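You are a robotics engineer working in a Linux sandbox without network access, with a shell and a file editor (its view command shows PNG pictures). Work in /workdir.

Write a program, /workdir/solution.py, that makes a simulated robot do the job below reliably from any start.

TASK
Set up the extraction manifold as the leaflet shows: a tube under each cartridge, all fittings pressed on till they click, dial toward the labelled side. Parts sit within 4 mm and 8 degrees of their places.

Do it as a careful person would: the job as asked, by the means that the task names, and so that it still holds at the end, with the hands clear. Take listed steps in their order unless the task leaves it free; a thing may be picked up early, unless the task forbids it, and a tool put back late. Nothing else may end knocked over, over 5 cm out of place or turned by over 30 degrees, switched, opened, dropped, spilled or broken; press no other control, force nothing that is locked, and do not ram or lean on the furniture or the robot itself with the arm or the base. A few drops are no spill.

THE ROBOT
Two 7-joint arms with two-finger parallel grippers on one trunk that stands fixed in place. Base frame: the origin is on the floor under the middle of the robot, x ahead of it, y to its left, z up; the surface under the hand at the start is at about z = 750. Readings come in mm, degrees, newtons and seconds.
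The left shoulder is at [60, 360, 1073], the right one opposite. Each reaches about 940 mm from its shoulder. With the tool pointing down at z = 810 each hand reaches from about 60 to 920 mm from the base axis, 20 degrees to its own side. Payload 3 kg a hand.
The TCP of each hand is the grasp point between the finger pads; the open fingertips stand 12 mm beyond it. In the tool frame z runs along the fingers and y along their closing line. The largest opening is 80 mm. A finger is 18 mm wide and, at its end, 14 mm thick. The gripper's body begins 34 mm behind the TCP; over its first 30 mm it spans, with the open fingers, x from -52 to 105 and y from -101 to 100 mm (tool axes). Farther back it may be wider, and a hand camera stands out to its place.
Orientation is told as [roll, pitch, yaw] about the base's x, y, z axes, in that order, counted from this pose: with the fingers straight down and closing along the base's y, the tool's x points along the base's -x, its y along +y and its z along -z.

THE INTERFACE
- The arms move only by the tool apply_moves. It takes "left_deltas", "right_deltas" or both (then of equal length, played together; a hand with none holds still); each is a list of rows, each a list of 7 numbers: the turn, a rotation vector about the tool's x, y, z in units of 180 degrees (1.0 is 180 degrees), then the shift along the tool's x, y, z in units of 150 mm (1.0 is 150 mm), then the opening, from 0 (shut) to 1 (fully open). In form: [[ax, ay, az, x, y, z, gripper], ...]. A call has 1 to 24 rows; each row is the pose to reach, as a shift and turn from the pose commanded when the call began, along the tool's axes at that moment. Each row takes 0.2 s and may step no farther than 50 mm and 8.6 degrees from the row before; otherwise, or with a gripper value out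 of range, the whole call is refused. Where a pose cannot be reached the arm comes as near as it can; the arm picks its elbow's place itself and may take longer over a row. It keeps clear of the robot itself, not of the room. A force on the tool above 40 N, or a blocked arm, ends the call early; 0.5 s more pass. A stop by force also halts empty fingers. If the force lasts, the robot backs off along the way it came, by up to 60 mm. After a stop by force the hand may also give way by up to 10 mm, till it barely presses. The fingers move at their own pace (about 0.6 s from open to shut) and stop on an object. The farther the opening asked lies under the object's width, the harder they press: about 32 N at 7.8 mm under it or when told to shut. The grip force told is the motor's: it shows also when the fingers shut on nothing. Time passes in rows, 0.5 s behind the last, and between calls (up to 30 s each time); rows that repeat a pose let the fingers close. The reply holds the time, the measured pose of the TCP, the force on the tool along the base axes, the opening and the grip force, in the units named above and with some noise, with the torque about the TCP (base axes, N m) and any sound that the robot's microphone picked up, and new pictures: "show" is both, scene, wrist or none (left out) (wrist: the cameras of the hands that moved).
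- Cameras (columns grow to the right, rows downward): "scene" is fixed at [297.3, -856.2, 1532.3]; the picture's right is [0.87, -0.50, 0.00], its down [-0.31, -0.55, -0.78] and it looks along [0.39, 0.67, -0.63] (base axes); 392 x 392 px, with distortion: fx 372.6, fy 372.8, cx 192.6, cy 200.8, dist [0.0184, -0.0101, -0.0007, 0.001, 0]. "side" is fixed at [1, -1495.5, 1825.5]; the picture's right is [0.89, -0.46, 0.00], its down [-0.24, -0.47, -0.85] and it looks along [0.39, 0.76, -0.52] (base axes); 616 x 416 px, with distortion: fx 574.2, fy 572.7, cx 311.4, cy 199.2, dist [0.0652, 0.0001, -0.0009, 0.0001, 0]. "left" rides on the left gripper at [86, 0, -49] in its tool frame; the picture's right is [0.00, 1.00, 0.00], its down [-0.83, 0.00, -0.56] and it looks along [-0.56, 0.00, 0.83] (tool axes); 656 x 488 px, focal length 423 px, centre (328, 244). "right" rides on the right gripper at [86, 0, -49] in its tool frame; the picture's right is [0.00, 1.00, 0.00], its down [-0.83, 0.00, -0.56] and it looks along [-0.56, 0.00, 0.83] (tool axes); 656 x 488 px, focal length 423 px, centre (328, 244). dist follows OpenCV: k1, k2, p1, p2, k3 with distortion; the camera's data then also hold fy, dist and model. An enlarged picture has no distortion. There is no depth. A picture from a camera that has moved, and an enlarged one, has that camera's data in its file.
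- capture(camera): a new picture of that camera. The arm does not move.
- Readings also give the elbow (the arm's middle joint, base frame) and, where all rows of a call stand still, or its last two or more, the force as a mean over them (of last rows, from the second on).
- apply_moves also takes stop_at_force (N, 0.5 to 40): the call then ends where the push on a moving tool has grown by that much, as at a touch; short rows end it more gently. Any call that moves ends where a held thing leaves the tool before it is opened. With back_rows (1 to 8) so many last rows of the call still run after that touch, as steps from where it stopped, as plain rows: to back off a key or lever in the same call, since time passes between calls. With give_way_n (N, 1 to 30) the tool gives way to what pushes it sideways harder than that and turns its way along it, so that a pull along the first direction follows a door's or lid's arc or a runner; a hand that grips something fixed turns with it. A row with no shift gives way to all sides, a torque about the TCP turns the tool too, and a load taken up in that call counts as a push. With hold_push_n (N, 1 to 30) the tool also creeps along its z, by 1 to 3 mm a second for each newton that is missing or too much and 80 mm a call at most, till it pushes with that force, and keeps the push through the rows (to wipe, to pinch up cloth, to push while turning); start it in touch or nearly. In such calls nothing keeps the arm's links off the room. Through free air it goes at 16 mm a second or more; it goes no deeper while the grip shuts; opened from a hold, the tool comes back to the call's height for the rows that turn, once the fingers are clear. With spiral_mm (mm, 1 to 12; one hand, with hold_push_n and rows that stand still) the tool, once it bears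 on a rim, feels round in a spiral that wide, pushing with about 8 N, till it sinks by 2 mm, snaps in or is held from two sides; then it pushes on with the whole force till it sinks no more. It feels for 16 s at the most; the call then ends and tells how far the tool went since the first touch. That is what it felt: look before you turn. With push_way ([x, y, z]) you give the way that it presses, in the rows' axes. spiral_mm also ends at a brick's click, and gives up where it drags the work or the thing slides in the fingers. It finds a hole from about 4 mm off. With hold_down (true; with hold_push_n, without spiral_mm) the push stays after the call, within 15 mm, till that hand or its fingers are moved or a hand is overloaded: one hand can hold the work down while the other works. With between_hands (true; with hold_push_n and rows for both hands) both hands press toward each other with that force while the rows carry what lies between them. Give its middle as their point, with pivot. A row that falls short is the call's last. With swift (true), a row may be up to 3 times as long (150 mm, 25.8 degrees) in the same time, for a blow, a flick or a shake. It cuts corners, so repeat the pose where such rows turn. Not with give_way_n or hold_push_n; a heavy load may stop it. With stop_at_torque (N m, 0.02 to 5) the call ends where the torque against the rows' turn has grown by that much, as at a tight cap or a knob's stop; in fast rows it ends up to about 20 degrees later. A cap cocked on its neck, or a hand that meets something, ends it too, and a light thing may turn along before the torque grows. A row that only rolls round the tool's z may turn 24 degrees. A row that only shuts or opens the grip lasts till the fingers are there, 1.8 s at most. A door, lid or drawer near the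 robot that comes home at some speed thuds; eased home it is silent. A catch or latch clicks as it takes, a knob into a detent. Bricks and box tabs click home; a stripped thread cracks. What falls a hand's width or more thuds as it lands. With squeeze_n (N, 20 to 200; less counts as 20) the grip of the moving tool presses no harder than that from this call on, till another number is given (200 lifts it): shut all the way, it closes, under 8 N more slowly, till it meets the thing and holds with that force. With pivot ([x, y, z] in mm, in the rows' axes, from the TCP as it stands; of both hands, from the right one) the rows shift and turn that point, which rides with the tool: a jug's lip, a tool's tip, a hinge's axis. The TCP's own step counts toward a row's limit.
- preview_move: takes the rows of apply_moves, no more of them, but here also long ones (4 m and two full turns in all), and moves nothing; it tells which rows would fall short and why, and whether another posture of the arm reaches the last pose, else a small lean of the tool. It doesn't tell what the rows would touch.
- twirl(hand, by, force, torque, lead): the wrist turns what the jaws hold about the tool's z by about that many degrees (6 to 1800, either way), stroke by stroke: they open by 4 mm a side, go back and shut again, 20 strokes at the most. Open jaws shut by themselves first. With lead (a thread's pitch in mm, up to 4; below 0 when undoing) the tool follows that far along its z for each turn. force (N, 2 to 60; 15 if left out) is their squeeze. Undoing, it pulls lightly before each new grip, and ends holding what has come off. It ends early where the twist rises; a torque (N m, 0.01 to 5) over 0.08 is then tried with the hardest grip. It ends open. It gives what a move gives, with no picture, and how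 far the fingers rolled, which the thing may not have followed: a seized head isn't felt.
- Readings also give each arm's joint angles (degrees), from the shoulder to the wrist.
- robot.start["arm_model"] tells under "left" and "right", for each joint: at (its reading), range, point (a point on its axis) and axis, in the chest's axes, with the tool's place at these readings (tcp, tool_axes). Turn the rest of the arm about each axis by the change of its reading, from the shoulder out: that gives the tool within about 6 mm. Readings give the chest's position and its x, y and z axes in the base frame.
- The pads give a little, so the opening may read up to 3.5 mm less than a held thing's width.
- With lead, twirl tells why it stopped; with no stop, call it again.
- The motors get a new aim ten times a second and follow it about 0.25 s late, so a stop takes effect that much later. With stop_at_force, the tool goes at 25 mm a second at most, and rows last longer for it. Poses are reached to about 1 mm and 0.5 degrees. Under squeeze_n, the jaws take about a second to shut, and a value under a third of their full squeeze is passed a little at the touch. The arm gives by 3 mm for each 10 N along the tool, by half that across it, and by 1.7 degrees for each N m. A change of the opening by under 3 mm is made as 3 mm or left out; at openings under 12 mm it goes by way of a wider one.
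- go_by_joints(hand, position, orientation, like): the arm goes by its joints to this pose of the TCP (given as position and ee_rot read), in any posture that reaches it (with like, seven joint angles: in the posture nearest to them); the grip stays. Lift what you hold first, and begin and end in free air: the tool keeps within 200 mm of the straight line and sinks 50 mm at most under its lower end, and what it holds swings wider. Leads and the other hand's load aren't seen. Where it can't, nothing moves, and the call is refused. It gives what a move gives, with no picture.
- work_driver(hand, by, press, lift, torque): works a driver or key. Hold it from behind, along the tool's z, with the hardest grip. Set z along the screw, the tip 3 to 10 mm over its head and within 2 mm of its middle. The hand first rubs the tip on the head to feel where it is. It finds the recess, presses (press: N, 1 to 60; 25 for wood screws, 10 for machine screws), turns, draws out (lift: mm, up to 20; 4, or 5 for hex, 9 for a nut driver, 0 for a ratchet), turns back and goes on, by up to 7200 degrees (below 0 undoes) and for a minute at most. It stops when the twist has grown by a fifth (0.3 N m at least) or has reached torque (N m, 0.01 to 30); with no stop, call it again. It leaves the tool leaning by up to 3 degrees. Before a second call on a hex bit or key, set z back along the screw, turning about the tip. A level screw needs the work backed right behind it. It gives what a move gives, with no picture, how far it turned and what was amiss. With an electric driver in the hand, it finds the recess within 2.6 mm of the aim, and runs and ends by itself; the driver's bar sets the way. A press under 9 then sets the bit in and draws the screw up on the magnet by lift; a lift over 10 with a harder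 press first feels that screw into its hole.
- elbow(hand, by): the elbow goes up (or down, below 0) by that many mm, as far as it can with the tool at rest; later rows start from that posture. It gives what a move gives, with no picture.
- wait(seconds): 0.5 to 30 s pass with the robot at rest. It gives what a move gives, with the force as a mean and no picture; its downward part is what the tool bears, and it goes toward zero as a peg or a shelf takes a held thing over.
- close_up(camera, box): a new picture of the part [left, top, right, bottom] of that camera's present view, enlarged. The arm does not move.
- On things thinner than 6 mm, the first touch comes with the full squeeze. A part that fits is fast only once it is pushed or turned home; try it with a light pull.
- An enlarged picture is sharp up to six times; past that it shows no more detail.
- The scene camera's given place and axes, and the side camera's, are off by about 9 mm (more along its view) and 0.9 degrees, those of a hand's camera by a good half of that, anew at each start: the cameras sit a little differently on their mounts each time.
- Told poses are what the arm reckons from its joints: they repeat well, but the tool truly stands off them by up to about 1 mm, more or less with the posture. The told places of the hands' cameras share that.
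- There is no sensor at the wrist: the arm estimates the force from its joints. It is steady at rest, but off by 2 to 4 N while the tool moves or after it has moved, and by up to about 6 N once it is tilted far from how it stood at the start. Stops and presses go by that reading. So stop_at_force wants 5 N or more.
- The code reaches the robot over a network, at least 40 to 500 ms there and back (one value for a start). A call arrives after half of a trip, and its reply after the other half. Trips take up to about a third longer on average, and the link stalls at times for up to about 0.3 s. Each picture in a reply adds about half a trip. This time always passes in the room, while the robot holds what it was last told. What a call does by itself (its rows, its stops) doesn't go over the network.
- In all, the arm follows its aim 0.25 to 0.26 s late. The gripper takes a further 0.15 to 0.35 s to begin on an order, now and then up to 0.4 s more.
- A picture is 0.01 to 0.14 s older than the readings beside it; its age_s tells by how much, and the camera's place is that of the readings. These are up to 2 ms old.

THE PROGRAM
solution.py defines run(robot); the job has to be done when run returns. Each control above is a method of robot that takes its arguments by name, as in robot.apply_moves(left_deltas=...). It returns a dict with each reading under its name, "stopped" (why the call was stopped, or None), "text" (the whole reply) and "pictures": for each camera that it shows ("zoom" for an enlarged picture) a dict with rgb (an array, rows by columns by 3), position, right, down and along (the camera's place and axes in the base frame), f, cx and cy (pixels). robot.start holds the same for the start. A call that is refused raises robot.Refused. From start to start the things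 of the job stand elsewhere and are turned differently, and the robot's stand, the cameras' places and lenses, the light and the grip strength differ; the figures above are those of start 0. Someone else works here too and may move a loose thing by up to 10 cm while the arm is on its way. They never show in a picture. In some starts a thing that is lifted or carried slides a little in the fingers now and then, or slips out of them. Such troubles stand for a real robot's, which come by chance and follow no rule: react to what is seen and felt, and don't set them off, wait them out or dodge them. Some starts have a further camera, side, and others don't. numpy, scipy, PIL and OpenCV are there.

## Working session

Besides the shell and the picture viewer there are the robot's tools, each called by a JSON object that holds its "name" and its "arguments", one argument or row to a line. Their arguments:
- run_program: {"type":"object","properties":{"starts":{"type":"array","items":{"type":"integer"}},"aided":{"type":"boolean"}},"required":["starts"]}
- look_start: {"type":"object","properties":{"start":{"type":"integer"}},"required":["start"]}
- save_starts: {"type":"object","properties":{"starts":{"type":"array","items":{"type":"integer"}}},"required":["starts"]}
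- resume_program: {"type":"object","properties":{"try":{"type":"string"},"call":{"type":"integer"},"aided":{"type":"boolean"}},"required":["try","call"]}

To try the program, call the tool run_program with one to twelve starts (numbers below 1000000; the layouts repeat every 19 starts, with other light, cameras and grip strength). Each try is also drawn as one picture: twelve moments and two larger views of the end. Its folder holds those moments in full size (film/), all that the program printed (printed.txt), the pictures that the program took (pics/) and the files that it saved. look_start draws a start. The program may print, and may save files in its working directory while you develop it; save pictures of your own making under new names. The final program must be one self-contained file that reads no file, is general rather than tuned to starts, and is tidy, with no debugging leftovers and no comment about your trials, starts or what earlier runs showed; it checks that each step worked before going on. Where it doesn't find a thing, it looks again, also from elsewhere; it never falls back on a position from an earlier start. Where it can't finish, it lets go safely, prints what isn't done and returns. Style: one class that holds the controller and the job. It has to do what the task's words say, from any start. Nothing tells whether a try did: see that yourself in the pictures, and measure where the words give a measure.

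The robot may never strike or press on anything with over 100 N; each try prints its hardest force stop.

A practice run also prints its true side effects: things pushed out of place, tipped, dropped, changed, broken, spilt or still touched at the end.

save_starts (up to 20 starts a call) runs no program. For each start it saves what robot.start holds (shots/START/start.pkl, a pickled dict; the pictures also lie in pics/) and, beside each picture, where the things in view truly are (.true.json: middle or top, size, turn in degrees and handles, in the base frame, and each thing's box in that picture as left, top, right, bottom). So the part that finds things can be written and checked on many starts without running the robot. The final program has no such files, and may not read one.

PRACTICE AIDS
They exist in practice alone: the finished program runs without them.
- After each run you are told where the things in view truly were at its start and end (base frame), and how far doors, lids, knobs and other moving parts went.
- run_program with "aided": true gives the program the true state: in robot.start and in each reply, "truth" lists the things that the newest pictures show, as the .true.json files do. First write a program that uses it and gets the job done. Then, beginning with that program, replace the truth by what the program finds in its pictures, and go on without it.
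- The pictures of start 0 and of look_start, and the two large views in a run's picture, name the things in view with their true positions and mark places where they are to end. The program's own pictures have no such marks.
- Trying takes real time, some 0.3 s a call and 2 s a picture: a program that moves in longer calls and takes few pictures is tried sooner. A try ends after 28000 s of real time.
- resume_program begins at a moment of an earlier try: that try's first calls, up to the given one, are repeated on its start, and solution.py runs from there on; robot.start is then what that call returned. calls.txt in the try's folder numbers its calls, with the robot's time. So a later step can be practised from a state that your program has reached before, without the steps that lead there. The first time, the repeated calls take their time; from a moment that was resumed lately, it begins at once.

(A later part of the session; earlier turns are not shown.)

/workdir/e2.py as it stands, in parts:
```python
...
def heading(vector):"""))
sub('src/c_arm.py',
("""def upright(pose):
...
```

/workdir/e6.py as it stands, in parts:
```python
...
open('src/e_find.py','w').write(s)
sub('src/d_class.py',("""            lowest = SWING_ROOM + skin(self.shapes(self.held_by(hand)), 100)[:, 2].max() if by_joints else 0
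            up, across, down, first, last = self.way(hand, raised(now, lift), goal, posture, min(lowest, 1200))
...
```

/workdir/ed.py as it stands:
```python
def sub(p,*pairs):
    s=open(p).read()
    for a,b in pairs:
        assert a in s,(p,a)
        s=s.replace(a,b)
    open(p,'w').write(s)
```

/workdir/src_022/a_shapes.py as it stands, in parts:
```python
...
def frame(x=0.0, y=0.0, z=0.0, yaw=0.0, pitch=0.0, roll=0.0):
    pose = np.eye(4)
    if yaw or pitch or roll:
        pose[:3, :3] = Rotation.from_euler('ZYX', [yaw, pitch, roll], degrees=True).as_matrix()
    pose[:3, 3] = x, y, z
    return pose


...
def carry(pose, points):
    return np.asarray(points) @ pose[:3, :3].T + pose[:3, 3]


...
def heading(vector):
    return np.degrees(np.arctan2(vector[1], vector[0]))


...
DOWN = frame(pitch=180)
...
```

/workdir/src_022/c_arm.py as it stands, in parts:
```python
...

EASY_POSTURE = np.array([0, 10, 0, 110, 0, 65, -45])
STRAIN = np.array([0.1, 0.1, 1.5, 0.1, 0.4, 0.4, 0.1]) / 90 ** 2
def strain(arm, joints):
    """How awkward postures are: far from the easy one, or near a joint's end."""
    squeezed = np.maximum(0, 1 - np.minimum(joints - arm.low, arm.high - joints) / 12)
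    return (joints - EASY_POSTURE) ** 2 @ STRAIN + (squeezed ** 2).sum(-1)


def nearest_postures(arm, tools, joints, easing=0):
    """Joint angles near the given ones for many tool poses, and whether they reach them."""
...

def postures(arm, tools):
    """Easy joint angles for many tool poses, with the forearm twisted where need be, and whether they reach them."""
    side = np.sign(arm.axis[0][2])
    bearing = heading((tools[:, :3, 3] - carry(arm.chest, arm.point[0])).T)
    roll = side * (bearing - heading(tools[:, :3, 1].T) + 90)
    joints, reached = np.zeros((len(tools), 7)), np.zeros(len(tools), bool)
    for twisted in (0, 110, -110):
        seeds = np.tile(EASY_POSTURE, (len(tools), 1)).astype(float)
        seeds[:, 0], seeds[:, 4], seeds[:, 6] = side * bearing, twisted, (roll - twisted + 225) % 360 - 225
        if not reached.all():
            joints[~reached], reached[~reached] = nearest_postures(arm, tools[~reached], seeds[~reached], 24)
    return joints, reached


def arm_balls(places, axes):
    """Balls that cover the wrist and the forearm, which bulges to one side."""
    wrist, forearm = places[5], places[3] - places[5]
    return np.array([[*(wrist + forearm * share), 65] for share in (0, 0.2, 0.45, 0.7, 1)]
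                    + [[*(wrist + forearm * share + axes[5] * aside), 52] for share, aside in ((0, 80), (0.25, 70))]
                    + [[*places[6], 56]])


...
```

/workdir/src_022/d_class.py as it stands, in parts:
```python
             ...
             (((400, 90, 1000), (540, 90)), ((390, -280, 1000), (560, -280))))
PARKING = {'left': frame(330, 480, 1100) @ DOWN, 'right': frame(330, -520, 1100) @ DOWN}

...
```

```bash
cd /workdir; cat src/e_find.py src/f_plan.py
```

```text
    def refit(self, name, views, slack, least=CLEAR, reaches=(4, 2, 1.2, 1.2)):
        """Fits a known thing anew, in doubt also from a little aside; tells whether it was seen."""
        kind, known, others = kind_of(name), self.pose(name), self.shapes([name])
        pose, score = best_fit(kind, spun(kind, known), views, others, slack, reaches)
        if score < SURE:
            aside = [frame(*way * 0.8 * reaches[0]) @ known for way in np.vstack([np.eye(2), -np.eye(2)])]
            other, better = best_fit(kind, aside, views, others, slack, reaches)
            pose, score = (other, better) if better > score + 0.05 else (pose, score)
        if score >= least:
            self.note(name, raised(pose, known[2, 3] - pose[2, 3]) if upright(known) else pose, self.things[name][0])
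        return score >= least

    def add(self, kind, pose, holder=None):
        names = (f'{kind} {number}' for number in itertools.count(1))
        name = next(name for name in names if name not in self.things) if kind in NEEDED else kind
        self.note(name, pose, holder)
        return name

    def forget(self, name):
        for other in self.held_by(name):
            self.forget(other)
        self.placed = {step: other for step, other in self.placed.items() if other != name}
        del self.things[name]

    def missing(self, kind):
        return sum(kind_of(name) == kind for name in self.things) < NEEDED.get(kind, 1)

    def within_work(self, pose):
        """Whether a place is on the part of the bench that the job takes up."""
        if 'rack' not in self.things:
            return 250 < pose[0, 3] < 1000 and abs(pose[1, 3]) < 800
        x, y, _ = carry(inv(self.pose('rack')), pose[:3, 3])
        return -220 < x < 215 and -850 < y < 420

    def accounted_for(self, view, pixel, colour):
        """Whether a known thing, or the hand, shows that colour there."""
        solids = stack(view.hand + self.shapes())
        rays = at_height(view, pixel + 3 * np.array([[0, 0], [1, 0], [-1, 0], [0, 1], [0, -1]]), BENCH)
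        met, _ = cast(solids, view.pose[:3, 3], rays)
        return (solids.colour[met[met >= 0]] == colour).any()

    def sightings(self, kind, views, stances, slack, shelf=None):
        """Yields fits of a shape to the patches of its colour, the likeliest first; with a shelf, to those on it."""
        marks, colour, guesses = (stances @ SHAPES[kind][0][2])[:, :3, 3], SHAPES[kind][0][0], []
        for view in views:
            for pixel, area in spots(view, NAMES[colour]):
                poses = stances.copy()
                poses[:, :3, 3] += at_height(view, pixel, marks[:, 2:]) - marks
                mark = poses[0] @ SHAPES[kind][0][2]
                if self.within_work(mark) and (not shelf or (np.abs(inv(shelf[2]) @ mark[:, 3])[:2] < shelf[3][:2] + 12).all()):
                    share = area / mark_areas(kind, poses, view)
                    alike = likeness(kind, poses, view) * (share > 0.25) * (share < 1.5)
                    guesses.append((alike.max(), view, pixel, poses[np.argsort(-alike)[:18 if kind == 'carrier' else 4]]))
        for alike, view, pixel, poses in sorted(guesses, key=lambda guess: -guess[0]):
            if alike > 0.25 and not self.accounted_for(view, pixel, colour):
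                pose, score = best_fit(kind, poses, [view], self.shapes(), slack, (7, 5, 3, 2))
                if score > 0.8 * SEEN:
                    yield *best_fit(kind, twins(kind, pose, 180), views, self.shapes(), slack, (5, 3, 1.5)), None

    def in_rack(self, kind, views):
        """Yields fits to what stands in the rack's free holes."""
        for seat in self.free_holes(kind, 360) if 'rack' in self.things else ():
            poses = np.array([self.pose('rack') @ seat @ frame(yaw=spin) for spin in range(0, 360, 360 if kind in ROUND else 45)])
            if max(likeness(kind, poses, view).max() for view in views) > 0.15:
                yield *best_fit(kind, poses, views, self.shapes(), SEATED, (3, 2)), 'rack'

    def lying(self, kind, views):
        """Yields fits to what lies on the bench, or has fallen on the rack or the lid."""
        shelves = [solid for name, part in (('rack', slice(3)), ('lid', slice(1, 2))) if name in self.things
                   for solid in moved(self.pose(name), SHAPES[name][part])]
        for shelf in [None] + shelves:
            level = shelf[2][2, 3] + shelf[3][2] if shelf else BENCH
            stances = np.array([frame(z=level, yaw=yaw) @ stance for yaw in range(0, 360, 15) for stance in LYING[kind]])
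            found = self.sightings(kind, views, stances, ASKEW if shelf else LOOSE, shelf)
            yield from itertools.islice(found, 4 if shelf else 3 + 3 * NEEDED[kind])

    def find(self, kind, fits):
        """Adds things of a kind until none is missing: clear fits at once, fair ones if none is better."""
        def take(pose, score, holder, least):
            vacant = room_around(pose @ SHAPES[kind][0][2], np.zeros((1, 4)), self.obstacles(), 2) >= 2
            if score >= least and self.missing(kind) and vacant:
                self.add(kind, pose, holder)

        fair = []
        for pose, score, holder in fits if self.missing(kind) else ():
            fair.append((pose, score * 0.8 ** sum(gap(pose, other)[0] < 40 for other in self.doubted), holder))
            take(*fair[-1], SURE)
            if not self.missing(kind):
                break
        for each in sorted(fair, key=lambda each: -each[1]):
            take(*each, SEEN)

    def find_standing(self, kind, views, stances):
        found = self.sightings('filled rack' if kind == 'rack' else kind, views, np.array(stances), UPRIGHT)
        self.find(kind, itertools.islice(found, 6))

    def find_stack(self, views):
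        """Finds the tank anew, where it was or where a label shows; the topmost big thing in it tells which is right."""
        top = [name for name in ('tank', 'carrier', 'lid') if name in self.things and self.base(name) == 'tank'][-1]
        best, places = (self.pose(top), SEEN), [self.pose('tank')]
        known, self.things = self.things, {name: self.things[name] for name in self.things if self.base(name) != 'tank'}
        places += [each[0] for each in itertools.islice(self.sightings('tank', views, np.array(STANDING['tank']), UPRIGHT), 3)]
        self.things = known
        for place in places:
            self.note('tank', place)
            found = fit(top, self.pose(top), views, self.shapes([top]), UPRIGHT, (7, 4, 2, 1.2, 1.2))
            best = max(best, found, key=lambda each: each[1])
        self.shift(top, best[0])

    def find_at_seat(self, views):
        """Looks whether the next step's thing is at its seat already: home, or else to be taken again."""
        number, (kind, host, seat, depth) = self.next_step()
        goal = self.pose(host) @ seat
        leans = [frame(z=depth - 1, pitch=pitch, roll=roll) for pitch, roll in itertools.product((0, -15, 15), repeat=2)]
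        pose, score = best_fit(kind, goal @ np.array([frame(), *leans]), views, self.shapes(), ASKEW, (7, 5, 3, 1.5))
        if score >= CLEAR and upright(pose):
            home = norm(pose[:3, 3] - goal[:3, 3]) < 5 and (kind not in FITTINGS or self.clicked == number)
            if home:
                self.placed[number] = self.add(kind, goal, host)
            else:
                self.add(kind, pose)

    def find_all(self, views):
        """Looks for each thing where it was last, and for what is missing everywhere."""
        if 'rack' in self.things:
            self.refit('rack', views, UPRIGHT, SEEN, (18, 10, 5, 2, 1.2))
        if 'tank' in self.things:
            self.find_stack(views)
        for name in self.held_by(None) + self.held_by('rack'):
            if name not in ('rack', 'tank') and not self.refit(name, views, SEATED if upright(self.pose(name)) else LOOSE):
                self.forget(name)
        if 'tank' in self.things and self.missing(self.next_step()[1][0]):
            self.find_at_seat(views)
        for kind, stances in STANDING.items():
            self.find_standing(kind, views, stances)
        for kind in NEEDED:
            self.find(kind, itertools.chain(self.in_rack(kind, views), self.lying(kind, views)))


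    # ---- planning

    def feasible(self, hand, tools, costs, openings, solids, lift, ways=0):
        """Yields those tool poses that the open hand can come to, go their way from and rise from, the likeliest first.

        Each comes as its index, its cost, and that cost with the want of room round the hand added.
        """
        arm, openings, ways = self.arms[hand], np.broadcast_to(openings, len(tools)), np.broadcast_to(ways, (len(tools), 3))
        joints, reached = postures(arm, tools)
        failures = sum(norm((tools - spent)[:, :3] * [40, 40, 40, 1], axis=(1, 2)) < 15 for spent in self.spent)
        reached, costs = reached & (failures < 2), costs + 1.5 * failures
        for nearby in (tools @ frame(z=-60), raised(tools, lift + 15)) if reached.any() else ():
            reached[reached] &= nearest_postures(arm, nearby[reached], joints[reached])[1] if reached.any() else False
        costs, (places, axes, _) = np.where(reached, costs + strain(arm, joints), np.inf), chain(arm, joints)
        for k in np.argsort(costs)[:np.isfinite(costs).sum()]:
            room, back = 9, -tools[k, :3, 2]
            for shift in (0 * back, 20 * back, 60 * back, (0, 0, 15), (0, 0, lift + 15), ways[k])[:5 + ways[k].any()]:
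                if room >= 2.5:
                    room = room_at(frame(*shift) @ tools[k], places[k] + shift, axes[k], hand_balls(openings[k]), solids, room)
            if room >= 2.5:
                yield k, costs[k], costs[k] + ((9 - room) / 6.5) ** 2

    def grips(self, hand, name, start, to_stand, lift):
        """The grips by which the hand can take a thing at `start`, or the one that it has, with their costs."""
        kind, (holder, held), usable = kind_of(name), self.things[name], {}
        if holder in HANDS:  # to be stood up, its tip must be in the camera's sight
            fit_for_it = holder == hand and not (to_stand and held[0, 2] > 0.5)
            return [(grip(inv(held), self.state[hand + '_opening'] + 1, 0), 0)] if fit_for_it else []
        ways = standing_grips(kind) if upright(start) else lying_grips(kind, start, to_stand)
        found = self.feasible(hand, np.array([start @ way.take for way in ways]), np.array([way.cost for way in ways]),
                              [way.opening for way in ways], self.obstacles([name]), lift)
        for k, _, cost in sorted(found, key=lambda each: each[2]):
            alike = ways[k].held[2] if kind in ROUND else ways[k].held  # a round thing can be turned as need be
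            usable.setdefault((alike.round(2) + 0).tobytes(), (ways[k], cost + 0.2 * (hand != self.working)))
        return list(usable.values())

    def transfer(self, name, start, host, seats, depth, costs=0, act=None, ways=0):
        """The best hand and grip that take a thing from `start` to one of the seats on the host, if any do."""
        solids, best = self.obstacles([name]), None
        goals, costs = self.pose(host) @ np.array(seats), np.broadcast_to(costs, len(seats))
        ways = np.broadcast_to(ways, (len(seats), 3))
        lift = RACK_DEPTH.get(kind_of(name), 10) if self.things[name][0] == 'rack' else 10
        play = PLAY + 8 * ((kind_of(name), host) == ('cartridge', 'rack') and depth > 0)  # it leans, and its flange might catch
        for hand in HANDS:
            usable = self.grips(hand, name, start, upright(goals[0]), lift)
            pairs = list(itertools.product(usable[:1000 // len(goals) + 3], range(len(goals))))
            if not pairs:
                continue
            found = self.feasible(hand, np.array([goals[goal] @ way.held for (way, _), goal in pairs]),
                                  np.array([cost + costs[goal] for (_, cost), goal in pairs]),
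                                  [round(way.width) + play for (way, _), _ in pairs], solids, depth,
                                  [ways[goal] for _, goal in pairs])
            for tried, (k, least, cost) in enumerate(found):
                if best and least + tried / 100 >= best.cost:
                    break
                if not best or cost < best.cost:
                    (way, _), goal = pairs[k]
                    best = SimpleNamespace(name=name, hand=hand, grip=way, host=host, seat=seats[goal],
                                           depth=depth, lift=lift, cost=cost, act=act or self.put, way=ways[goal])
        return best

    def to_seat(self, name, start, step):
        """The move that does a step of the leaflet."""
        kind, host, seat, depth = step
        spins = range(0, 360, 15 if kind in ROUND else 360)
        if upright(start) and kind_of(name) == kind:
            return self.transfer(name, start, host, [seat @ frame(yaw=spin) for spin in spins], depth)

    def free_holes(self, kind, step=15):
        taken = [self.things[other][1][:2, 3] for other in self.held_by('rack')]
        return np.array([seat @ frame(yaw=spin) for seat in RACK_SEATS.get(kind, ()) for spin in range(0, 360, step)
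                         if all(norm(seat[:2, 3] - place) > 12 for place in taken)]).reshape(-1, 4, 4)

    def to_rack(self, name, start, _):
        """The move that stands a thing in a free hole of the rack, as near to the tank as may be."""
        holder, now = self.things[name]
        seats = self.free_holes(kind_of(name))
        seats = seats[seats[:, 1, 3] < (now[1, 3] - 20 if holder == 'rack' else np.inf)]
        if len(seats):
            return self.transfer(name, start, 'rack', seats, RACK_DEPTH[kind_of(name)], seats[:, 1, 3] / 100)

    def cost_among(self, things, name, start, step):
        """What a step would cost if these were the things."""
        known, self.things = self.things, things
        move, self.things = self.to_seat(name, start, step), known
        return move.cost if move else np.inf

    def turned(self, name, start, step, things=None):
        """The move that turns a thing in its hole, all or part of the way, so that it can be taken as the step needs it."""
        kind, rack = kind_of(name), self.pose('rack')
        if self.things[name][0] != 'rack' or kind in ROUND:
            return None
        hole = min(RACK_SEATS[kind], key=lambda seat: gap(rack @ seat, start)[0])
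        seats = [hole @ frame(yaw=spin) for spin in range(0, 360, 30)]
        costs = [self.cost_among(things or self.things, name, rack @ seat, step) for seat in seats]
        holds = [{(hand, way.held.tobytes()) for hand in HANDS for way, _ in self.grips(hand, name, rack @ seat, True, 10)}
                 for seat in seats]
        for _ in range(2):
            costs = [min([cost] + [later + 10 for later, theirs in zip(costs, holds) if mine & theirs])
                     for cost, mine in zip(costs, holds)]
        move = self.transfer(name, start, 'rack', seats, RACK_DEPTH[kind], costs)
        return move if move and gap(rack @ move.seat, start)[1] > 10 else None

    def to_bench(self, name, start, _):
        """The move that lays a lying thing down elsewhere, where it can be taken for standing up."""
        kind, solids, rack = kind_of(name), self.obstacles([name]), self.pose('rack')
        if self.things[name][0] in HANDS:
            start = self.taken_at @ self.things[name][1]
        if upright(start) or kind not in LYING:
            return None
        flat = min((frame(yaw=heading(start[:3, 2])) @ stance for stance in LYING[kind]), key=lambda pose: gap(pose, start)[1])
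        if kind != 'gauge':
            flat = flat @ frame(yaw=heading((inv(flat) @ start)[:3, 0]))
        flat[:2, 3] -= (flat @ SHAPES[kind][0][2])[:2, 3]
        body, way = cover(SHAPES[kind], 10, -1), lying_grips(kind, raised(flat, BENCH), True)[0]
        spots = (frame(-80, y, 0, yaw) @ flat for y in range(-270, 300, 45) for yaw in range(0, 360, 30))
        seats = np.array([seat for seat in spots if room_around(rack @ seat, body, solids, 25) >= 25]).reshape(-1, 4, 4)
        holes, costs = self.free_holes(kind), np.full(len(seats), np.inf)
        for hand in HANDS if len(seats) and len(holes) else ():
            standing = self.feasible(hand, rack @ holes @ way.held, holes[:, 1, 3] / 200, way.opening, solids, 10)
            for _, _, later in itertools.islice(standing, 1):
                for k, _, cost in self.feasible(hand, rack @ seats @ way.take, np.abs(seats[:, 1, 3]) / 500, way.opening, solids, 10):
                    costs[k] = min(costs[k], cost + later)
        if np.isfinite(costs).any():
            return self.transfer(name, start, 'rack', seats[np.isfinite(costs)], 0, costs[np.isfinite(costs)])

    def swept(self, name, start, _):
        """The move that pushes a lying thing toward the open, with a tube or a cartridge for a stick."""
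        def cramped(point):
            room = room_around(frame(*point[:2], BENCH + 6), np.array([[0, 0, 0, -1e-6]]), solids, 60)
            return 60 - room + max(0, carry(inv(rack), point)[0] + 60)

        sticks = [other for other in self.held_by(self.working) or self.held_by('rack') if kind_of(other) in STICKS]
        if upright(start) or not sticks or self.things[name][0]:
            return None
        solids, rack, pushes = self.obstacles([name]), self.pose('rack'), []
        shaft = np.array([[0, 0, height, 8.0] for height in range(12, 80, 6)])
        now = cramped(carry(start, (0, 0, GRIP[kind_of(name)][3] / 2)))
        for begin, way, outcome in strokes(kind_of(name), start):
            room = min(room_around(frame(*way * share) @ begin, shaft, solids, 6) for share in np.linspace(0, 1, 7))
            if room >= 2 and cramped(outcome) < now - 4:
                pushes.append((cramped(outcome) / 8 - room / 4, begin, way))
        pushes = [(cost, inv(rack) @ begin @ frame(yaw=spin), way)
                  for cost, begin, way in sorted(pushes, key=lambda push: push[0])[:8] for spin in range(0, 360, 30)]
        for stick in sorted(sticks, key=lambda other: (STICKS.index(kind_of(other)), -self.pose(other)[1, 3])) if pushes else ():
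            costs, seats, ways = zip(*pushes)
            move = self.transfer(stick, self.pose(stick), 'rack', seats, 0, costs, functools.partial(self.sweep, name), ways)
            if move:
                return move

    def near_tank(self):
        """Where the tank is to stand: as it does, or up to 4 cm nearer, so that the gauge's socket is within reach."""
        socket = carry(self.pose('tank'), (37, 0, 0))[:2]
        inward = min((carry(arm.chest, arm.point[0])[:2] - socket for arm in self.arms.values()), key=norm)
        return frame(*unit(inward) * np.clip(norm(inward) - REACH, 0, 40) * (not self.drawn)) @ self.pose('tank')

    def choose(self, names, step):
        """The best move for one of these things: the step itself, a stop on the way, or clearing a neighbour away."""
        lying = [name for name in self.held_by(None) if not upright(self.pose(name))]
        nearby = [name for name in lying if name not in names
                  and any(gap(self.pose(name), self.pose(other))[0] < 200 for other in names if other in lying)]
        for these, how in ((names, self.to_seat), (names, self.to_rack), (names, self.turned), (names, self.to_bench),
                           (names, self.swept), (nearby, self.to_rack), (nearby, self.to_bench)):
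            for name in these:
                move = how(name, self.pose(name), step)
                if move:
                    return move

    def make_room(self, step):
        """Before the tank is built on: the move that clears away what lies beside it, or that draws it nearer."""
        place = self.near_tank()
        walls = stack(moved(place, SHAPES['tank']))
        move = self.choose([name for name in self.held_by(None) if not upright(self.pose(name))
                            and room_around(self.pose(name), cover(SHAPES[kind_of(name)], 10, -1), walls, 65) < 65], step)
        if not move and gap(place, self.pose('tank'))[0] > 5:
            return self.transfer('tank', self.pose('tank'), 'rack', [inv(self.pose('rack')) @ place], 0, act=self.draw)
        return move

    def gauge_turned(self):
        """Before the lid is in the way: the move that turns the gauge, if it couldn't be taken beside the whole manifold."""
        for name in (name for name in self.held_by('rack') if kind_of(name) == 'gauge'):
            later = {other: self.things[other] for other in ('rack', 'tank', name)}
            for number, (kind, host, seat, _) in enumerate(STEPS[:-1]):
                later[f'{kind} {number}' if kind in NEEDED else kind] = host if host in STANDING else f'stopcock {host}', seat
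            if self.cost_among(later, name, self.pose(name), STEPS[-1]) > 3:
                return self.turned(name, self.pose(name), STEPS[-1], later)

    def plan(self, step):
        """The next move toward a step. What the hand holds comes first, and one stick is kept while it may be needed."""
        kind, held = step[0], self.held_by(self.working)
        if 'rack' not in self.things or 'tank' not in self.things:
            raise RuntimeError('the rack and the tank are not both to be seen')
        wanted = sorted((name for name in self.held_by(None) + self.held_by('rack') if kind_of(name) == kind),
                        key=lambda name: gap(self.pose(name), self.pose('tank'))[0])
        lying = [name for name in wanted if not upright(self.pose(name))]
        move = self.make_room(step) if kind == 'carrier' else self.gauge_turned() if kind == 'lid' else None
        if lying and kind in STICKS and len(wanted) - len(lying) + len(held) < 2:
            move = self.choose(lying, step)
        move = move or self.choose(held if kind in map(kind_of, held) else wanted, step)
        if held and not (move and move.name in held):
            move = self.choose(held, step)
        if not move:
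            raise RuntimeError(f'no {kind} can be reached' if wanted or held else f'no {kind} is to be seen')
        return move
```

```bash
cd /workdir; cat src/g_work.py; cat dev/off.py; cat t21.py; cat t57.py; cat t82.py
```

```text
    # ---- handling

    def close_look(self, hand, name, more=()):
        return self.look(hand, np.vstack([skin(moved(self.pose(name), SHAPES[kind_of(name)]), 50), *more]))

    def check_tank(self, hand):
        """Only the label and the barb tell where the glass is, and they show best from the front."""
        self.travel(hand, self.pose('tank') @ looking((-190, 70, 190), (-47, 45, 20), 0))
        if not self.refit('tank', [self.close_look(hand, 'tank')], UPRIGHT):
            raise RuntimeError('the tank is not where it was')

    def check_at_rest(self, hand, name):
        """Looks closely where a thing stands or lies."""
        kind, pose = kind_of(name), self.pose(name)
        if upright(pose):
            seen = self.refit(name, [self.close_look(hand, name)], SEATED if kind in NEEDED else UPRIGHT)
        else:
            poses = twins(kind, pose)
            view = self.close_look(hand, name, [carry(each, [(0, 0, 0), (0, 0, GRIP[kind][3])]) for each in poses])
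            found, score = best_fit(kind, poses, [view], self.shapes([name]), LOOSE * [1, 1, 0.2, 0.5, 0.5, 1], (6, 4, 2, 1.2, 1.2))
            self.note(name, found)
            seen = score >= CLEAR
        if not seen:
            self.doubted.append(pose)
            self.forget(name)
            raise RuntimeError(f'the {kind} is not where it should be')

    def check_in_jaws(self, hand, name, view):
        """Looks how a thing sits in the jaws; it may have slid or turned between the pads."""
        kind, tool, others = kind_of(name), self.pose(hand), self.shapes([name])
        pose, score = best_fit(kind, spun(kind, self.pose(name)), [view], others, IN_JAWS, (4, 2, 1.2, 1.2), tool)
        if score < FIRM:
            slid = [tool @ frame(x, 0, z, pitch=pitch) @ self.things[name][1]
                    for x in (0, -6, 6) for z in (3, -3, 9) for pitch in (0, -15, 15, -30, 30, -45, 45)]
            other, _ = best_fit(kind, slid, [view], others, SLID, (5, 3, 2), tool)
            other, better = best_fit(kind, spun(kind, other), [view], others, SLID, (4, 2, 1.2, 1.2), tool)
            if better > score + 0.1:
                pose, score = other, better
        if score < SEEN:
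            raise RuntimeError(f'the {kind} is not seen in the jaws')
        self.note(name, pose, hand)

    def take(self, move):
        """Takes hold of the thing; tells False, with nothing touched, if it lies otherwise than was thought."""
        name, hand, way = move.name, move.hand, move.grip
        if hand != self.working:
            self.park(self.working)
        self.working, self.opening[hand] = hand, way.opening
        if 'tank' in (name, move.host):
            self.check_tank(hand)
        planned = self.pose(name) @ way.take
        self.attempt = planned
        self.travel(hand, planned @ frame(z=-60))
        if name != 'tank':
            self.check_at_rest(hand, name)
        tool = self.pose(name) @ way.take
        if np.any(np.greater(gap(tool, planned), (4, 8))):
            return False
        tool = frame(*tool[:2, 3], planned[2, 3], untwist(tool @ inv(planned))[5]) @ frame(*-planned[:3, 3]) @ planned
        if (self.move(hand, tool @ frame(z=-25), 20) or self.move(hand, tool, 8, stop_at_force=10)
                or (inv(tool) @ self.pose(hand))[2, 3] < -3):
            self.move(hand, tool @ frame(z=-60))
            raise RuntimeError(f'the hand met something on its way to the {kind_of(name)}')
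        off = untwist(inv(self.pose(hand)) @ self.pose(name) @ way.take)
        if not -4 < self.set_jaws(hand, 0) - way.width < 2.5:
            self.set_jaws(hand, way.opening)
            self.move(hand, tool @ frame(z=-60))
            raise RuntimeError(f'the {kind_of(name)} was missed')
        self.things[name], self.taken_at = (hand, twist(off * [1, 0, 1, 0, 1, 0]) @ inv(way.held)), tool
        return True

    def holding(self, move, seat, height):
        """The tool pose that holds the thing so high over its seat."""
        return raised(seat, height) @ inv(self.things[move.name][1])

    def aim(self, move):
        """Brings the thing just over the mouth, looking from two heights; gives its seat, or None if the thing has slid."""
        name, hand, host = move.name, move.hand, move.host
        seat, views = self.pose(host) @ move.seat, []
        mouth = frame(*raised(seat, move.depth)[:3, 3])
        self.attempt = self.holding(move, seat, 0)
        if not upright(seat):
            self.travel(hand, self.holding(move, seat, 18), move.lift)
            return seat
        for height in (45 if move.depth and host == 'rack' else 18, 4) if move.depth else (18,):
            if views:
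                self.move(hand, self.holding(move, seat, move.depth + height), 15)
            else:
                self.travel(hand, self.holding(move, seat, move.depth + height), move.lift)
            views.append(self.close_look(hand, name, [carry(mouth, list(itertools.product((-15, 15), (-35, 35), [0])))]))
            self.check_in_jaws(hand, name, views[-1])
            if np.any(np.greater(gap(inv(self.things[name][1]), move.grip.held), (4, 5))):
                return None
            views[-1].hand += moved(self.pose(name), SHAPES[kind_of(name)])
            if move.depth and host != 'carrier':
                slack, least = (LABEL_BELOW, FAINT) if host == 'tank' else (NEAR_MOUTH, SEEN)
                pose, score = fit(kind_of(host), self.pose(host), views, self.shapes([name, host]), slack, axes=mouth)
                if score >= least:
                    seat = pose @ move.seat
                elif host not in ('rack', 'tank'):
                    raise RuntimeError(f'the {kind_of(host)} is not where it was')
        if move.depth and host != 'rack':
            self.shift(host, frame(*(seat - self.pose(host) @ move.seat)[:2, 3]) @ self.pose(host))
        return seat

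    def ease(self, hand):
        """Takes back the push that the arm, like a spring, still holds."""
        if self.state[hand + '_ft_force'][2] > 4:
            self.move(hand, raised(self.pose(hand), 0.3 * self.state[hand + '_ft_force'][2]))

    def insert(self, move, seat):
        """Lowers the thing into its seat; wherever it bears on a rim, it feels round for the way in. Tells if it is home."""
        def height():
            return self.pose(move.name)[2, 3] - seat[2, 3]

        def lower(to, **options):
            self.move(hand, raised(self.pose(hand), to - height()), 8, **options)

        hand = move.hand
        if not move.depth:
            self.move(hand, self.holding(move, seat, -1.5), 8, stop_at_force=8)
            return True
        aim, spirals = move.depth - 4, 0
        self.move(hand, self.holding(move, seat, aim), 5)
        for _ in range(5):
            if height() > aim + 2:
                if spirals == 2:
                    break
                self.ease(hand)
                self.play({hand: [self.pose(hand)] * 4}, hold_push_n=8, spiral_mm=4, push_way=(-self.pose(hand)[2, :3]).tolist())
                self.ease(hand)
                spirals += 1
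            if height() > 10:
                lower(3, stop_at_force=12)
            aim = max(height() - 5, -1)
            lower(aim)
            if height() < 4:
                return True
        return False

    def press(self, move, seat):
        """Pushes a fitting straight home, harder at a second go. Tells if it has clicked."""
        for force in (24, 34):
            self.play({move.hand: [self.holding(move, seat, height) for height in np.linspace(move.depth + 2, -18, 24)]},
                      stop_at_force=force)
            if any(sound in self.state.get('heard', '') for sound in ('snap', 'click')):
                self.clicked = self.next_step()[0]
                return True
            self.move(move.hand, self.holding(move, seat, move.depth + 2), 8)
        return False

    def let_go(self, hand, name):
        """Opens the jaws, the wider the more room there is, and rises."""
        self.ease(hand)
        tool, solids = self.pose(hand), self.obstacles([name])
        least, *wider = (min(80, round(self.state[hand + '_opening']) + PLAY + more) for more in (1, 5, 9, 13))
        roomy = [opening for opening in wider if all(room_around(raised(tool, height), balls, solids, 3) >= 3
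                                                     for height in (0, 15, 30) for balls in hand_balls(opening)[:2])]
        self.set_jaws(hand, max([least, *roomy]))
        self.move(hand, raised(self.pose(hand), 45), 20)

    def put(self, move):
        """Brings the held thing to its seat and lets go; tells False, still holding it, if it has slid in the jaws."""
        name, hand, seat = move.name, move.hand, self.aim(move)
        if seat is None:
            return False
        if not (self.press if move.host != 'rack' and kind_of(name) in FITTINGS else self.insert)(move, seat):
            self.move(hand, self.holding(move, seat, move.depth + 15))
            raise RuntimeError(f'the {kind_of(name)} does not go in')
        self.things[name] = move.host, move.seat
        self.let_go(hand, name)
        self.check_at_rest(hand, name)
        if move.host == 'tank':  # what sits in the glass shows better where that is
            found, self.things[name] = self.pose(name), (move.host, move.seat)
            self.shift(name, found)
        return True

    def sweep(self, name, move):
        """Pushes a lying thing along the bench with the held stick, and looks where it has got to."""
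        hand, seat = move.hand, self.aim(move)
        if seat is None:
            return
        begin, there = self.holding(move, seat, 0), self.pose(name)[:3, 3] + move.way / 2
        self.spent.append(begin)
        if not self.move(hand, begin, 8, stop_at_force=6):
            self.move(hand, frame(*move.way) @ begin, 8, stop_at_force=6)
            self.move(hand, frame(*unit(move.way) * -4) @ self.pose(hand))
        self.move(hand, raised(self.pose(hand), 45), 20)
        self.forget(name)
        self.travel(hand, looking(there + (-90, 75, 270), there + (0, 75, 0)))
        self.find(kind_of(name), self.lying(kind_of(name), [self.look(hand)]))
        if name not in self.things:
            raise RuntimeError(f'the {kind_of(name)} is out of sight')

    def draw(self, move):
        """Slides the tank along the bench, its front wall lifted a little."""
        hand, start = move.hand, self.pose(move.hand)
        goal = frame(*(self.pose('rack') @ move.seat - self.pose('tank'))[:2, 3]) @ start
        self.play({hand: [raised(start, 3), *glide([raised(start, 3), raised(goal, 3)], 4, 6), goal]})
        self.note('tank', frame(*(self.pose(hand) - start)[:2, 3]) @ inv(self.pose(hand) @ inv(start)) @ self.pose('tank'))
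        self.drawn = True
        self.let_go(hand, 'tank')

    # ---- the whole job

    def survey(self):
        self.opening = dict.fromkeys(HANDS, 80)
        views = self.overview()
        for hand in () if self.surveys else HANDS:
            self.mount[hand] = camera_mount(views[hand])
        self.surveys += 1
        self.find_all([view for pair in zip(*views.values()) for view in pair])
        self.park('left' if self.working == 'right' else 'right')

    def set_down(self, hand, name):
        """Sets a thing down by feel, however it sits in the jaws: a big one where it was taken, a small one in the open."""
        tool, solids = self.taken_at, self.obstacles()
        if kind_of(name) in NEEDED:
            places = list(itertools.product((-45, -65, -85), range(-260, 300, 20)))
            spots = np.array([self.pose('rack') @ frame(x, y, 14) @ DOWN for x, y in places])
            costs = [-room_around(spot, np.array([[0, 0, -20, -1e-6]]), solids, 70) / 10 - x / 40 for spot, (x, _) in zip(spots, places)]
            tool = spots[next(self.feasible(hand, spots, np.array(costs), 30, solids, 100), [np.argmin(costs)])[0]]
        self.travel(hand, raised(tool, 110), 15)
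        self.move(hand, tool, 8, stop_at_force=6)
        self.forget(name)
        self.let_go(hand, name)

    def free_hand(self):
        """Puts away what the hand holds, in the rack if that can be done."""
        hand = self.working
        for name in self.held_by(hand):
            if self.set_jaws(hand, 0) < 5:
                self.forget(name)
                continue
            move, self.in_trouble = None if self.in_trouble == name else self.to_rack(name, self.pose(name), None), name
            if not (move and self.put(move)):
                self.set_down(hand, name)
        self.in_trouble = None
        if self.surveys:
            self.travel(hand, PARKING[hand], 30)

    def do_step(self):
        """Makes moves until the next step is done."""
        number, step = self.next_step()
        for _ in range(MOST_MOVES):
            move = self.plan(step)
            if (self.held_by(move.hand) or self.take(move)) and move.act(move) and move.host != 'rack':
                self.placed[number] = move.name
                return
        raise RuntimeError(f'no way was found to bring a {step[0]} to its place')

    def build(self):
        """Goes through the steps. After a setback it frees the hand and looks the bench over again."""
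        setbacks = collections.Counter()
        while len(self.placed) < len(STEPS):
            try:
                self.free_hand()
                self.survey()
                while len(self.placed) < len(STEPS):
                    self.do_step()
            except (RuntimeError, self.robot.Refused) as trouble:
                self.report(trouble)
                self.spent += [] if self.attempt is None else [self.attempt]
                self.attempt = None
                setbacks[len(self.placed)] += 1
                if setbacks[len(self.placed)] > MOST_SETBACKS:
                    return

    def report(self, trouble):
        print(f'Setback: {trouble}.')

    def finish(self):
        """Leaves the hands empty and clear, and tells what isn't done."""
        for _ in range(3):
            try:
                self.free_hand()
                break
            except (RuntimeError, self.robot.Refused) as trouble:
                self.report(trouble)
        left = collections.Counter(kind for step, (kind, *_) in enumerate(STEPS) if step not in self.placed)
        print('Not in place: ' + ', '.join(f'{number} x {kind}' for kind, number in left.items()) if left else 'The manifold is set up.')


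def run(robot):
    job = ManifoldJob(robot)
    job.build()
    job.finish()
import pickle,time,sys,glob,json,os,re
from PIL import Image
import numpy as np
np.set_printoptions(suppress=True,precision=2,linewidth=200)
exec(''.join(open(f).read() for f in sorted(glob.glob('/workdir/src/*.py'))))
def show(p):
    if p is None: return 'None'
    z=p[:3,2]; return '%6.1f %6.1f %6.1f lean %5.1f to %6.1f  x-axis %6.1f/%5.1f'%(*p[:3,3],np.degrees(np.arccos(np.clip(z[2],-1,1))),heading(z),heading(p[:3,0]),np.degrees(np.arcsin(np.clip(p[2,0],-1,1))))
def load(s,recal=False):
    views,st,last,m=pickle.load(open(f'/workdir/dev/sv{s}.pkl','rb'))
    job=ManifoldJob(SimpleNamespace(start=st)); job.state=last
    for h in HANDS:
        job.white[h]=np.median(views[h][0].rgb.reshape(-1,3),0)+1
        for v in views[h]: v.image=balanced(v.rgb,job.white[h])
        if recal: m[h]=camera_mount(views[h])
        job.mount[h]=m[h]
    if recal:
        pickle.dump(({h:[SimpleNamespace(**{k:x for k,x in vars(v).items() if k not in('image','tints','classes')}) for v in views[h]] for h in HANDS},st,last,m),open(f'/workdir/dev/sv{s}.pkl','wb'))
    return job,[v for p in zip(views['left'],views['right']) for v in p]
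def draw(job,v,names=None,sc=1):
    im=cv2.resize(v.rgb,None,fx=sc,fy=sc,interpolation=cv2.INTER_CUBIC)
    for n in names or job.things:
        P,N,ch=outline(kind_of(n),job.pose(n),v,v.hand+job.shapes([n]))
        for u,c in zip(project(v,P),ch): cv2.circle(im,tuple(np.round(((u+.5)*sc-.5)*8).astype(int).tolist()),6,(255,0,255) if c.any() else (255,255,0),-1,cv2.LINE_AA,3)
    return im[::-1,::-1]
def sheet(ims,cols,out='/workdir/v.png'):
    ims=list(ims)
    while len(ims)%cols: ims.append(ims[0]*0)
    Image.fromarray(np.vstack([np.hstack(ims[i:i+cols]) for i in range(0,len(ims),cols)])).save(out)
def truth(s):
    return [t for t in json.load(open(f'/workdir/shots/{s%19}/pics/000_scene.true.json'))['things']]
def detail(kind,pose,v,others,reach=1,size=(490,365),pad=12):
    P,N,ch=outline(kind,pose,v,v.hand+others)
    if not len(P): return np.zeros((size[1],size[0],3),np.uint8)
    sh,cl,px=edge_shifts(v,P,N,ch,reach)
    U=project(v,P); U2=project(v,P+sh[:,None]*N)
    lo,hi=U.min(0)-pad,U.max(0)+pad; sc=min(size[0]/(hi-lo)[0],size[1]/(hi-lo)[1]); o=(lo+hi)/2-np.array(size)/2/sc
    im=cv2.warpAffine(v.rgb,np.array([[sc,0,-o[0]*sc],[0,sc,-o[1]*sc]]),size,flags=cv2.INTER_CUBIC)
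    for u,u2,c,k in zip(U,U2,cl,ch):
        col=(0,255,0) if c>0.3 else (255,255,0) if c>0.1 else (255,0,0)
        a,b=[tuple(np.round((w-o)*sc*8).astype(int).tolist()) for w in (u,u2)]
        cv2.line(im,a,b,col,1,cv2.LINE_AA,3); cv2.circle(im,a,12 if k.any() else 6,col,-1,cv2.LINE_AA,3)
    return np.ascontiguousarray(im[::-1,::-1])
KN={'glass manifold tank':('tank',(0,11.5,61)),'white tube carrier':('carrier',(0,0,51)),'white manifold lid':('lid',(0,0,21)),'amber test tube':('tube',(0,0,50)),'blue stopcock':('stopcock',(-4,0,18.5)),'green sorbent cartridge':('cartridge',(0,0,38.2))}
def getv(run,n):
    d=glob.glob(f'/workdir/runs/{run}')[0]
    v=SimpleNamespace(**pickle.load(open(f'{d}/v{n:03d}.pkl','rb'))); v.rgb=np.array(Image.open(f'{d}/v{n:03d}.jpg')); v.image=balanced(v.rgb,v.white); return v
def over(v,fits=None,key='pose'):
    im=v.rgb.copy()
    for f in fits or v.fits:
        P,N,ch=outline(f['kind'],f[key],v,v.hand+f['others'])
        if not len(P): continue
        sh,cl,px=edge_shifts(v,P,N,ch,1.5)
        for u,u2,c,k in zip(project(v,P),project(v,P+sh[:,None]*N),cl,ch):
            col=(0,255,0) if c>0.3 else (255,255,0) if c>0.1 else (255,0,0)
            a,b=[tuple(np.round(w*8).astype(int).tolist()) for w in (u,u2)]
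            cv2.line(im,a,b,col,1,cv2.LINE_AA,3); cv2.circle(im,a,10 if k.any() else 5,col,-1,cv2.LINE_AA,3)
    return np.ascontiguousarray(im[::-1,::-1])
def tl(T):
    y,p,r=Rotation.from_matrix((T@DOWN)[:3,:3]).as_euler('ZYX',degrees=True); return '%.0f/%.0f'%(y,p)+('r%.0f'%r if abs(r)>8 else '')
def mk(s):
    job=ManifoldJob(SimpleNamespace(start=pickle.load(open(f'/workdir/dev/sv{s}.pkl','rb'))[1])); job.things=pickle.load(open(f'/workdir/dev/th{s}.pkl','rb')); return job
def built(s,upto):
    job=mk(s)
    for step in range(upto):
        kind,host,seat,depth=STEPS[step]; host=job.placed.get(host,host)
        n=[n for n in job.things if kind_of(n)==kind and n not in job.placed.values()][0]
        job.things[n]=(host,seat); job.placed[step]=n
    return job
def why(job,name,tool,opening):
    o=[]
    for h in HANDS:
        j,r=postures(job.arms[h],tool[None]); o.append('%s%d'%(h[0],r[0]))
    for gi,g in enumerate(hand_balls(opening)):
        for n in job.things:
            if n==name: continue
            r=room_around(tool,g,stack(moved(job.pose(n),SHAPES[kind_of(n)])),9)
            rb=room_around(tool,g,stack(moved(frame(5000),SHAPES['plug'])),9)
            if r<4 and r<rb: o.append('g%d:%s %.1f'%(gi,n,r))
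        if rb<4: o.append('g%d:bench %.1f'%(gi,rb))
    return tl(tool)+' '+' '.join(o)
def resurvey(f):
    views,st,state=pickle.load(open(f,'rb'))
    job=ManifoldJob.__new__(ManifoldJob); vars(job).update(dict(doubted=[],clicked=None),**st,state=state)
    for h in HANDS:
        for v in views[h]: v.image=balanced(v.rgb,job.white[h])
    return job,[v for p in zip(views['left'],views['right']) for v in p]
def count(job,k): return sum(kind_of(n)==k for n in job.things)
exec(open('/workdir/dev/off.py').read())
def tl(T):
    y,p,r=Rotation.from_matrix((T@DOWN)[:3,:3]).as_euler('ZYX',degrees=True); return '%.0f/%.0f'%(y,p)+('r%.0f'%r if abs(r)>8 else '')
def dry(job,verbose):
    out=[]; rng=np.random.default_rng(0)
    while len(job.placed)<len(STEPS) and len(out)<70:
        step=len(job.placed)
        kind,host,seat,depth=STEPS[step]
        host=job.placed.get(host,host)
        try: m=job.plan((kind,host,seat,depth))
        except RuntimeError as e:
            if job.held_by(job.working): out.append('FAIL held '+str(e)); break
            left=[n for n in job.things if kind_of(n)==kind and n not in job.placed.values()]
            out.append('FAIL '+str(e)+' '+show(inv(job.pose('rack'))@job.pose(left[0]))[:42])
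            job.things[left[0]]=(host,seat); job.placed[step]=left[0]; continue
        a=job.pose(m.name)@m.grip.take; b=job.pose(m.host)@m.seat@m.grip.held; job.working=m.hand; tag=''
        if m.way.any():
            n=m.act.args[0]; job.things[m.name]=(m.hand,inv(m.grip.held)); job.spent.append(b)
            y,p,r=Rotation.from_matrix((b@DOWN)[:3,:3]).as_euler('ZYX',degrees=True)
            job.state=dict(job.state); job.state[m.hand+'_position']=raised(b,100)[:3,3]; job.state[m.hand+'_ee_rot']=[r,p,y]; job.state[m.hand+'_opening']=m.grip.width-1
            p=job.pose(n); o=min(strokes(kind_of(n),p),key=lambda e:norm(e[0][:3,3]-(job.pose('rack')@m.seat)[:3,3])+norm(e[1]-m.way))[2]
            job.note(n,frame(*(o-carry(p,(0,0,GRIP[kind_of(n)][3]/2)))[:2])@p); tag=' PUSH %s %.0f,%.0f'%(n[:2],*m.way[:2])
        elif m.name=='tank': tag=' DRAW %.0f'%gap(job.pose('tank'),job.pose('rack')@m.seat)[0]; job.note('tank',job.pose('rack')@m.seat); job.drawn=True
        elif not m.depth: job.note(m.name,job.pose('rack')@m.seat)
        else: job.things[m.name]=(m.host,m.seat)
        fin=m.host!='rack'
        if fin: job.placed[step]=m.name
        out.append('%s%s %s %s>%s%s %.1f%s'%(m.name[:2],m.name[-1] if m.name[-1].isdigit() else '',m.hand[0].upper(),tl(a),tl(b),'' if fin else ' @%.0f,%.0f'%tuple(m.seat[:2,3]),m.cost,tag))
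    return len(out),' | '.join(out if verbose else [o for o in out if any(k in o for k in('FAIL','PUSH','DRAW','ga1')) or float(o.split()[-1])>4])
if __name__=='__main__':
  for s in map(int,sys.argv[1:]):
    job=ManifoldJob(SimpleNamespace(start=pickle.load(open(f'dev/sv{s}.pkl','rb'))[1])); job.things=pickle.load(open(f'dev/th{s}.pkl','rb'))
    t0=time.time(); r=dry(job,len(sys.argv)<4)
    print(s,'rack %.0f,%.0f'%tuple(job.pose('rack')[:2,3]),'t %.0f'%(time.time()-t0),*r,flush=True)
exec(open('/workdir/dev/off.py').read())
for f in sys.argv[1:]:
    job,V=resurvey(f); before={n:job.pose(n) for n in job.things}; pl=len(job.placed)
    t0=time.time(); job.find_all(V); t=time.time()-t0
    sc={n:fit(kind_of(n),job.pose(n),V,job.shapes([n]),UPRIGHT*0+.01,(1.5,))[1] for n in job.things if n not in job.placed.values()}
    new=[n for n in job.things if n not in before or gap(before[n],job.pose(n))[0]>8]
    print(f[14:-4].replace('survey',''),'t%.0f'%t,'rack %.1f %.1f'%gap(before['rack'],job.pose('rack')),'placed+%d'%(len(job.placed)-pl) if len(job.placed)>pl else '',{k:count(job,k) for k in [*NEEDED,*STANDING] if job.missing(k)},' '.join('%s:%.2f'%(n,x) for n,x in sc.items() if x<0.45 and n not in new),
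      '| new',' '.join('%s:%.2f@%.0f,%.0f,%.0f%s'%(n[:4],sc.get(n,0),*job.pose(n)[:3,3],'U' if upright(job.pose(n)) else '') for n in new),flush=True)
exec(open('/workdir/dev/off.py').read())
for s,px in ((11,[(120,165),(170,148)]),(0,[(160,238),(205,222)])):
    c=json.load(open(f'shots/{s}/pics/000_side.json'))
    R=np.c_[c['right'],c['down'],c['along']]
    for u in px:
        r=R@[(u[0]-c['cx'])/c['f'],(u[1]-c['cy'])/c['f'],1]; p=np.array(c['position']); print(s,p+r*(-p[2]/r[2]), mk(s).pose('rack')[:2,3])
def st(run,n):
    job=ManifoldJob.__new__(ManifoldJob); vars(job).update(pickle.load(open(f'runs/{run}/state{n:04d}.pkl','rb'))[1])
    job.state=dict(pickle.load(open('dev/sv0.pkl','rb'))[1]); return job
for run,n in (('022_start110',260),('022_start110',391),('022_start116',195),('022_start120',246)):
    job=st(run,n); m=job.plan(job.next_step()[1]); b=job.pose(m.host)@m.seat@m.grip.held; arm=job.arms[m.hand]
    print(run,n,m.name,m.hand,tl(b),b[:3,3],'cost %.1f'%m.cost)
    for h in (0,53,150,250):
        j,r=postures(arm,raised(b,h)[None]); print('   h',h,j[0].round(),r,'%.2f'%strain(arm,j)[0])
    rng=np.random.default_rng(0); seeds=rng.uniform(arm.low,arm.high,(300,7)); seeds[:,:4]=j[0,:4]
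    j,r=nearest_postures(arm,np.array([raised(b,53)]*300),seeds,60); j=j[r]; c=strain(arm,j)
    seen=[]
    for k in np.argsort(c):
        if all(np.abs(j[k]-o).max()>25 for o in seen): seen.append(j[k]); print('      alt',j[k].round(),'%.2f'%c[k])
        if len(seen)>2: break
```

```bash
cd /workdir; export OMP_NUM_THREADS=1; cat > e7.py <<'E'
from ed import sub
sub('src/d_class.py',("PARKING = {'left': frame(330, 480, 1100) @ DOWN, 'right': frame(330, -520, 1100) @ DOWN}",
 "PARKING = {'left': frame(250, 660, 1100) @ DOWN, 'right': frame(250, -680, 1100) @ DOWN}"))
s=open('src/c_arm.py').read()
a=s.index('def postures(arm, tools):'); b=s.index('def arm_balls')
s=s[:a]+'''def postures(arm, tools):
    """Easy joint angles for many tool poses, and whether they reach them; if need be, the forearm twists or the elbow swings."""
    side = np.sign(arm.axis[0][2])
    bearing = heading((tools[:, :3, 3] - carry(arm.chest, arm.point[0])).T)
    roll = side * (bearing - heading(tools[:, :3, 1].T) + 90)
    joints, strains = np.tile(EASY_POSTURE, (len(tools), 1)), np.full(len(tools), np.inf)
    for twisted, swung in ((0, 0), (110, 0), (-110, 0), (0, 50), (0, -50)):
        seeds = np.tile(EASY_POSTURE + [0, 0.7 * abs(swung), swung, 0, twisted, 0, 0], (len(tools), 1))
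        seeds[:, 0], seeds[:, 6] = side * bearing - 1.1 * swung, (roll - twisted + 225) % 360 - 225
        again = np.flatnonzero(strains > 0.8)
        if len(again):
            found, reached = nearest_postures(arm, tools[again], seeds[again], 24)
            better = reached & (strain(arm, found) < strains[again])
            joints[again[better]], strains[again[better]] = found[better], strain(arm, found[better])
    return joints, np.isfinite(strains)


'''+s[b:]
s=s.replace('EASY_POSTURE = np.array([0, 10, 0, 110, 0, 65, -45])','EASY_POSTURE = np.array([0, 10, 0, 110, 0, 65, -45.0])')
open('src/c_arm.py','w').write(s)
E
python e7.py; python t82.py 2>&1 | tail -32
```

```text
11 [ 235.84 1581.39    0.  ] [512.78  34.  ]
11 [ 494.31 1647.96    0.  ] [512.78  34.  ]
0 [ 431.97 1169.75    0.  ] [662.16 -16.18]
0 [ 700.9  1209.05    0.  ] [662.16 -16.18]
022_start110 260 stopcock 2 left 43/-39 [504.45  77.36 789.92] cost 1.7
   h 0 [101.  52. -55. 132.   5.  20.  96.] [ True] 1.06
   h 53 [106.  46. -62. 134.  -1.  24.  96.] [ True] 1.20
   h 150 [118.  36. -78. 135.  -8.  34.  94.] [ True] 1.59
   h 250 [ 38.  -1.   5. 129. -47.  60. 114.] [ True] 1.26
      alt [103.  42. -60. 134. -10.  24. 102.] 1.17
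      alt [-65. -62. 113. 133.  35.  29.  71.] 2.77
022_start110 391 plug 1 left 45/-39 [504.85  77.57 781.5 ] cost 2.1
   h 0 [ 99.  52. -53. 131.   4.  21.  98.] [ True] 1.03
   h 53 [104.  45. -60. 133.  -2.  25.  98.] [ True] 1.15
   h 150 [115.  34. -75. 134. -11.  35.  98.] [ True] 1.51
   h 250 [ 40.  -0.   3. 128. -46.  60. 115.] [ True] 1.45
      alt [102.  43. -59. 133.  -7.  25. 101.] 1.14
      alt [-66. -63. 114. 131.  37.  31.  71.] 2.80
022_start116 195 stopcock 5 right -2/-39 [552.83 -15.69 790.03] cost 1.4
   h 0 [ 84.  50. -39. 128.  26. -12.  37.] [ True] 0.80
   h 53 [ 91.  44. -47. 132.  21.  -7.  39.] [ True] 0.90
   h 150 [ 35.  13.  -0. 128. -75.  23. 104.] [ True] 0.67
   h 250 [ 35.   2.   2. 129. -56.  28.  84.] [ True] 0.45
      alt [ 91.  44. -46. 131.  27.  -7.  33.] 0.89
      alt [  86.   53.  -58.  103. -139.  -19. -161.] 2.23
022_start120 246 stopcock 2 left -2/-38 [502.9  -16.18 789.94] cost 2.2
   h 0 [ 92.  49. -40. 132.  27. -12.  38.] [ True] 0.84
   h 53 [ 99.  42. -49. 135.  21.  -7.  40.] [ True] 0.95
   h 150 [ 40.  11.   0. 131. -75.  23. 105.] [ True] 0.70
   h 250 [ 39.  -1.   3. 132. -55.  29.  85.] [ True] 0.45
      alt [ 99.  43. -48. 135.  28.  -7.  35.] 0.94
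      alt [  94.   52.  -58.  106. -142.  -18. -158.] 2.27
```

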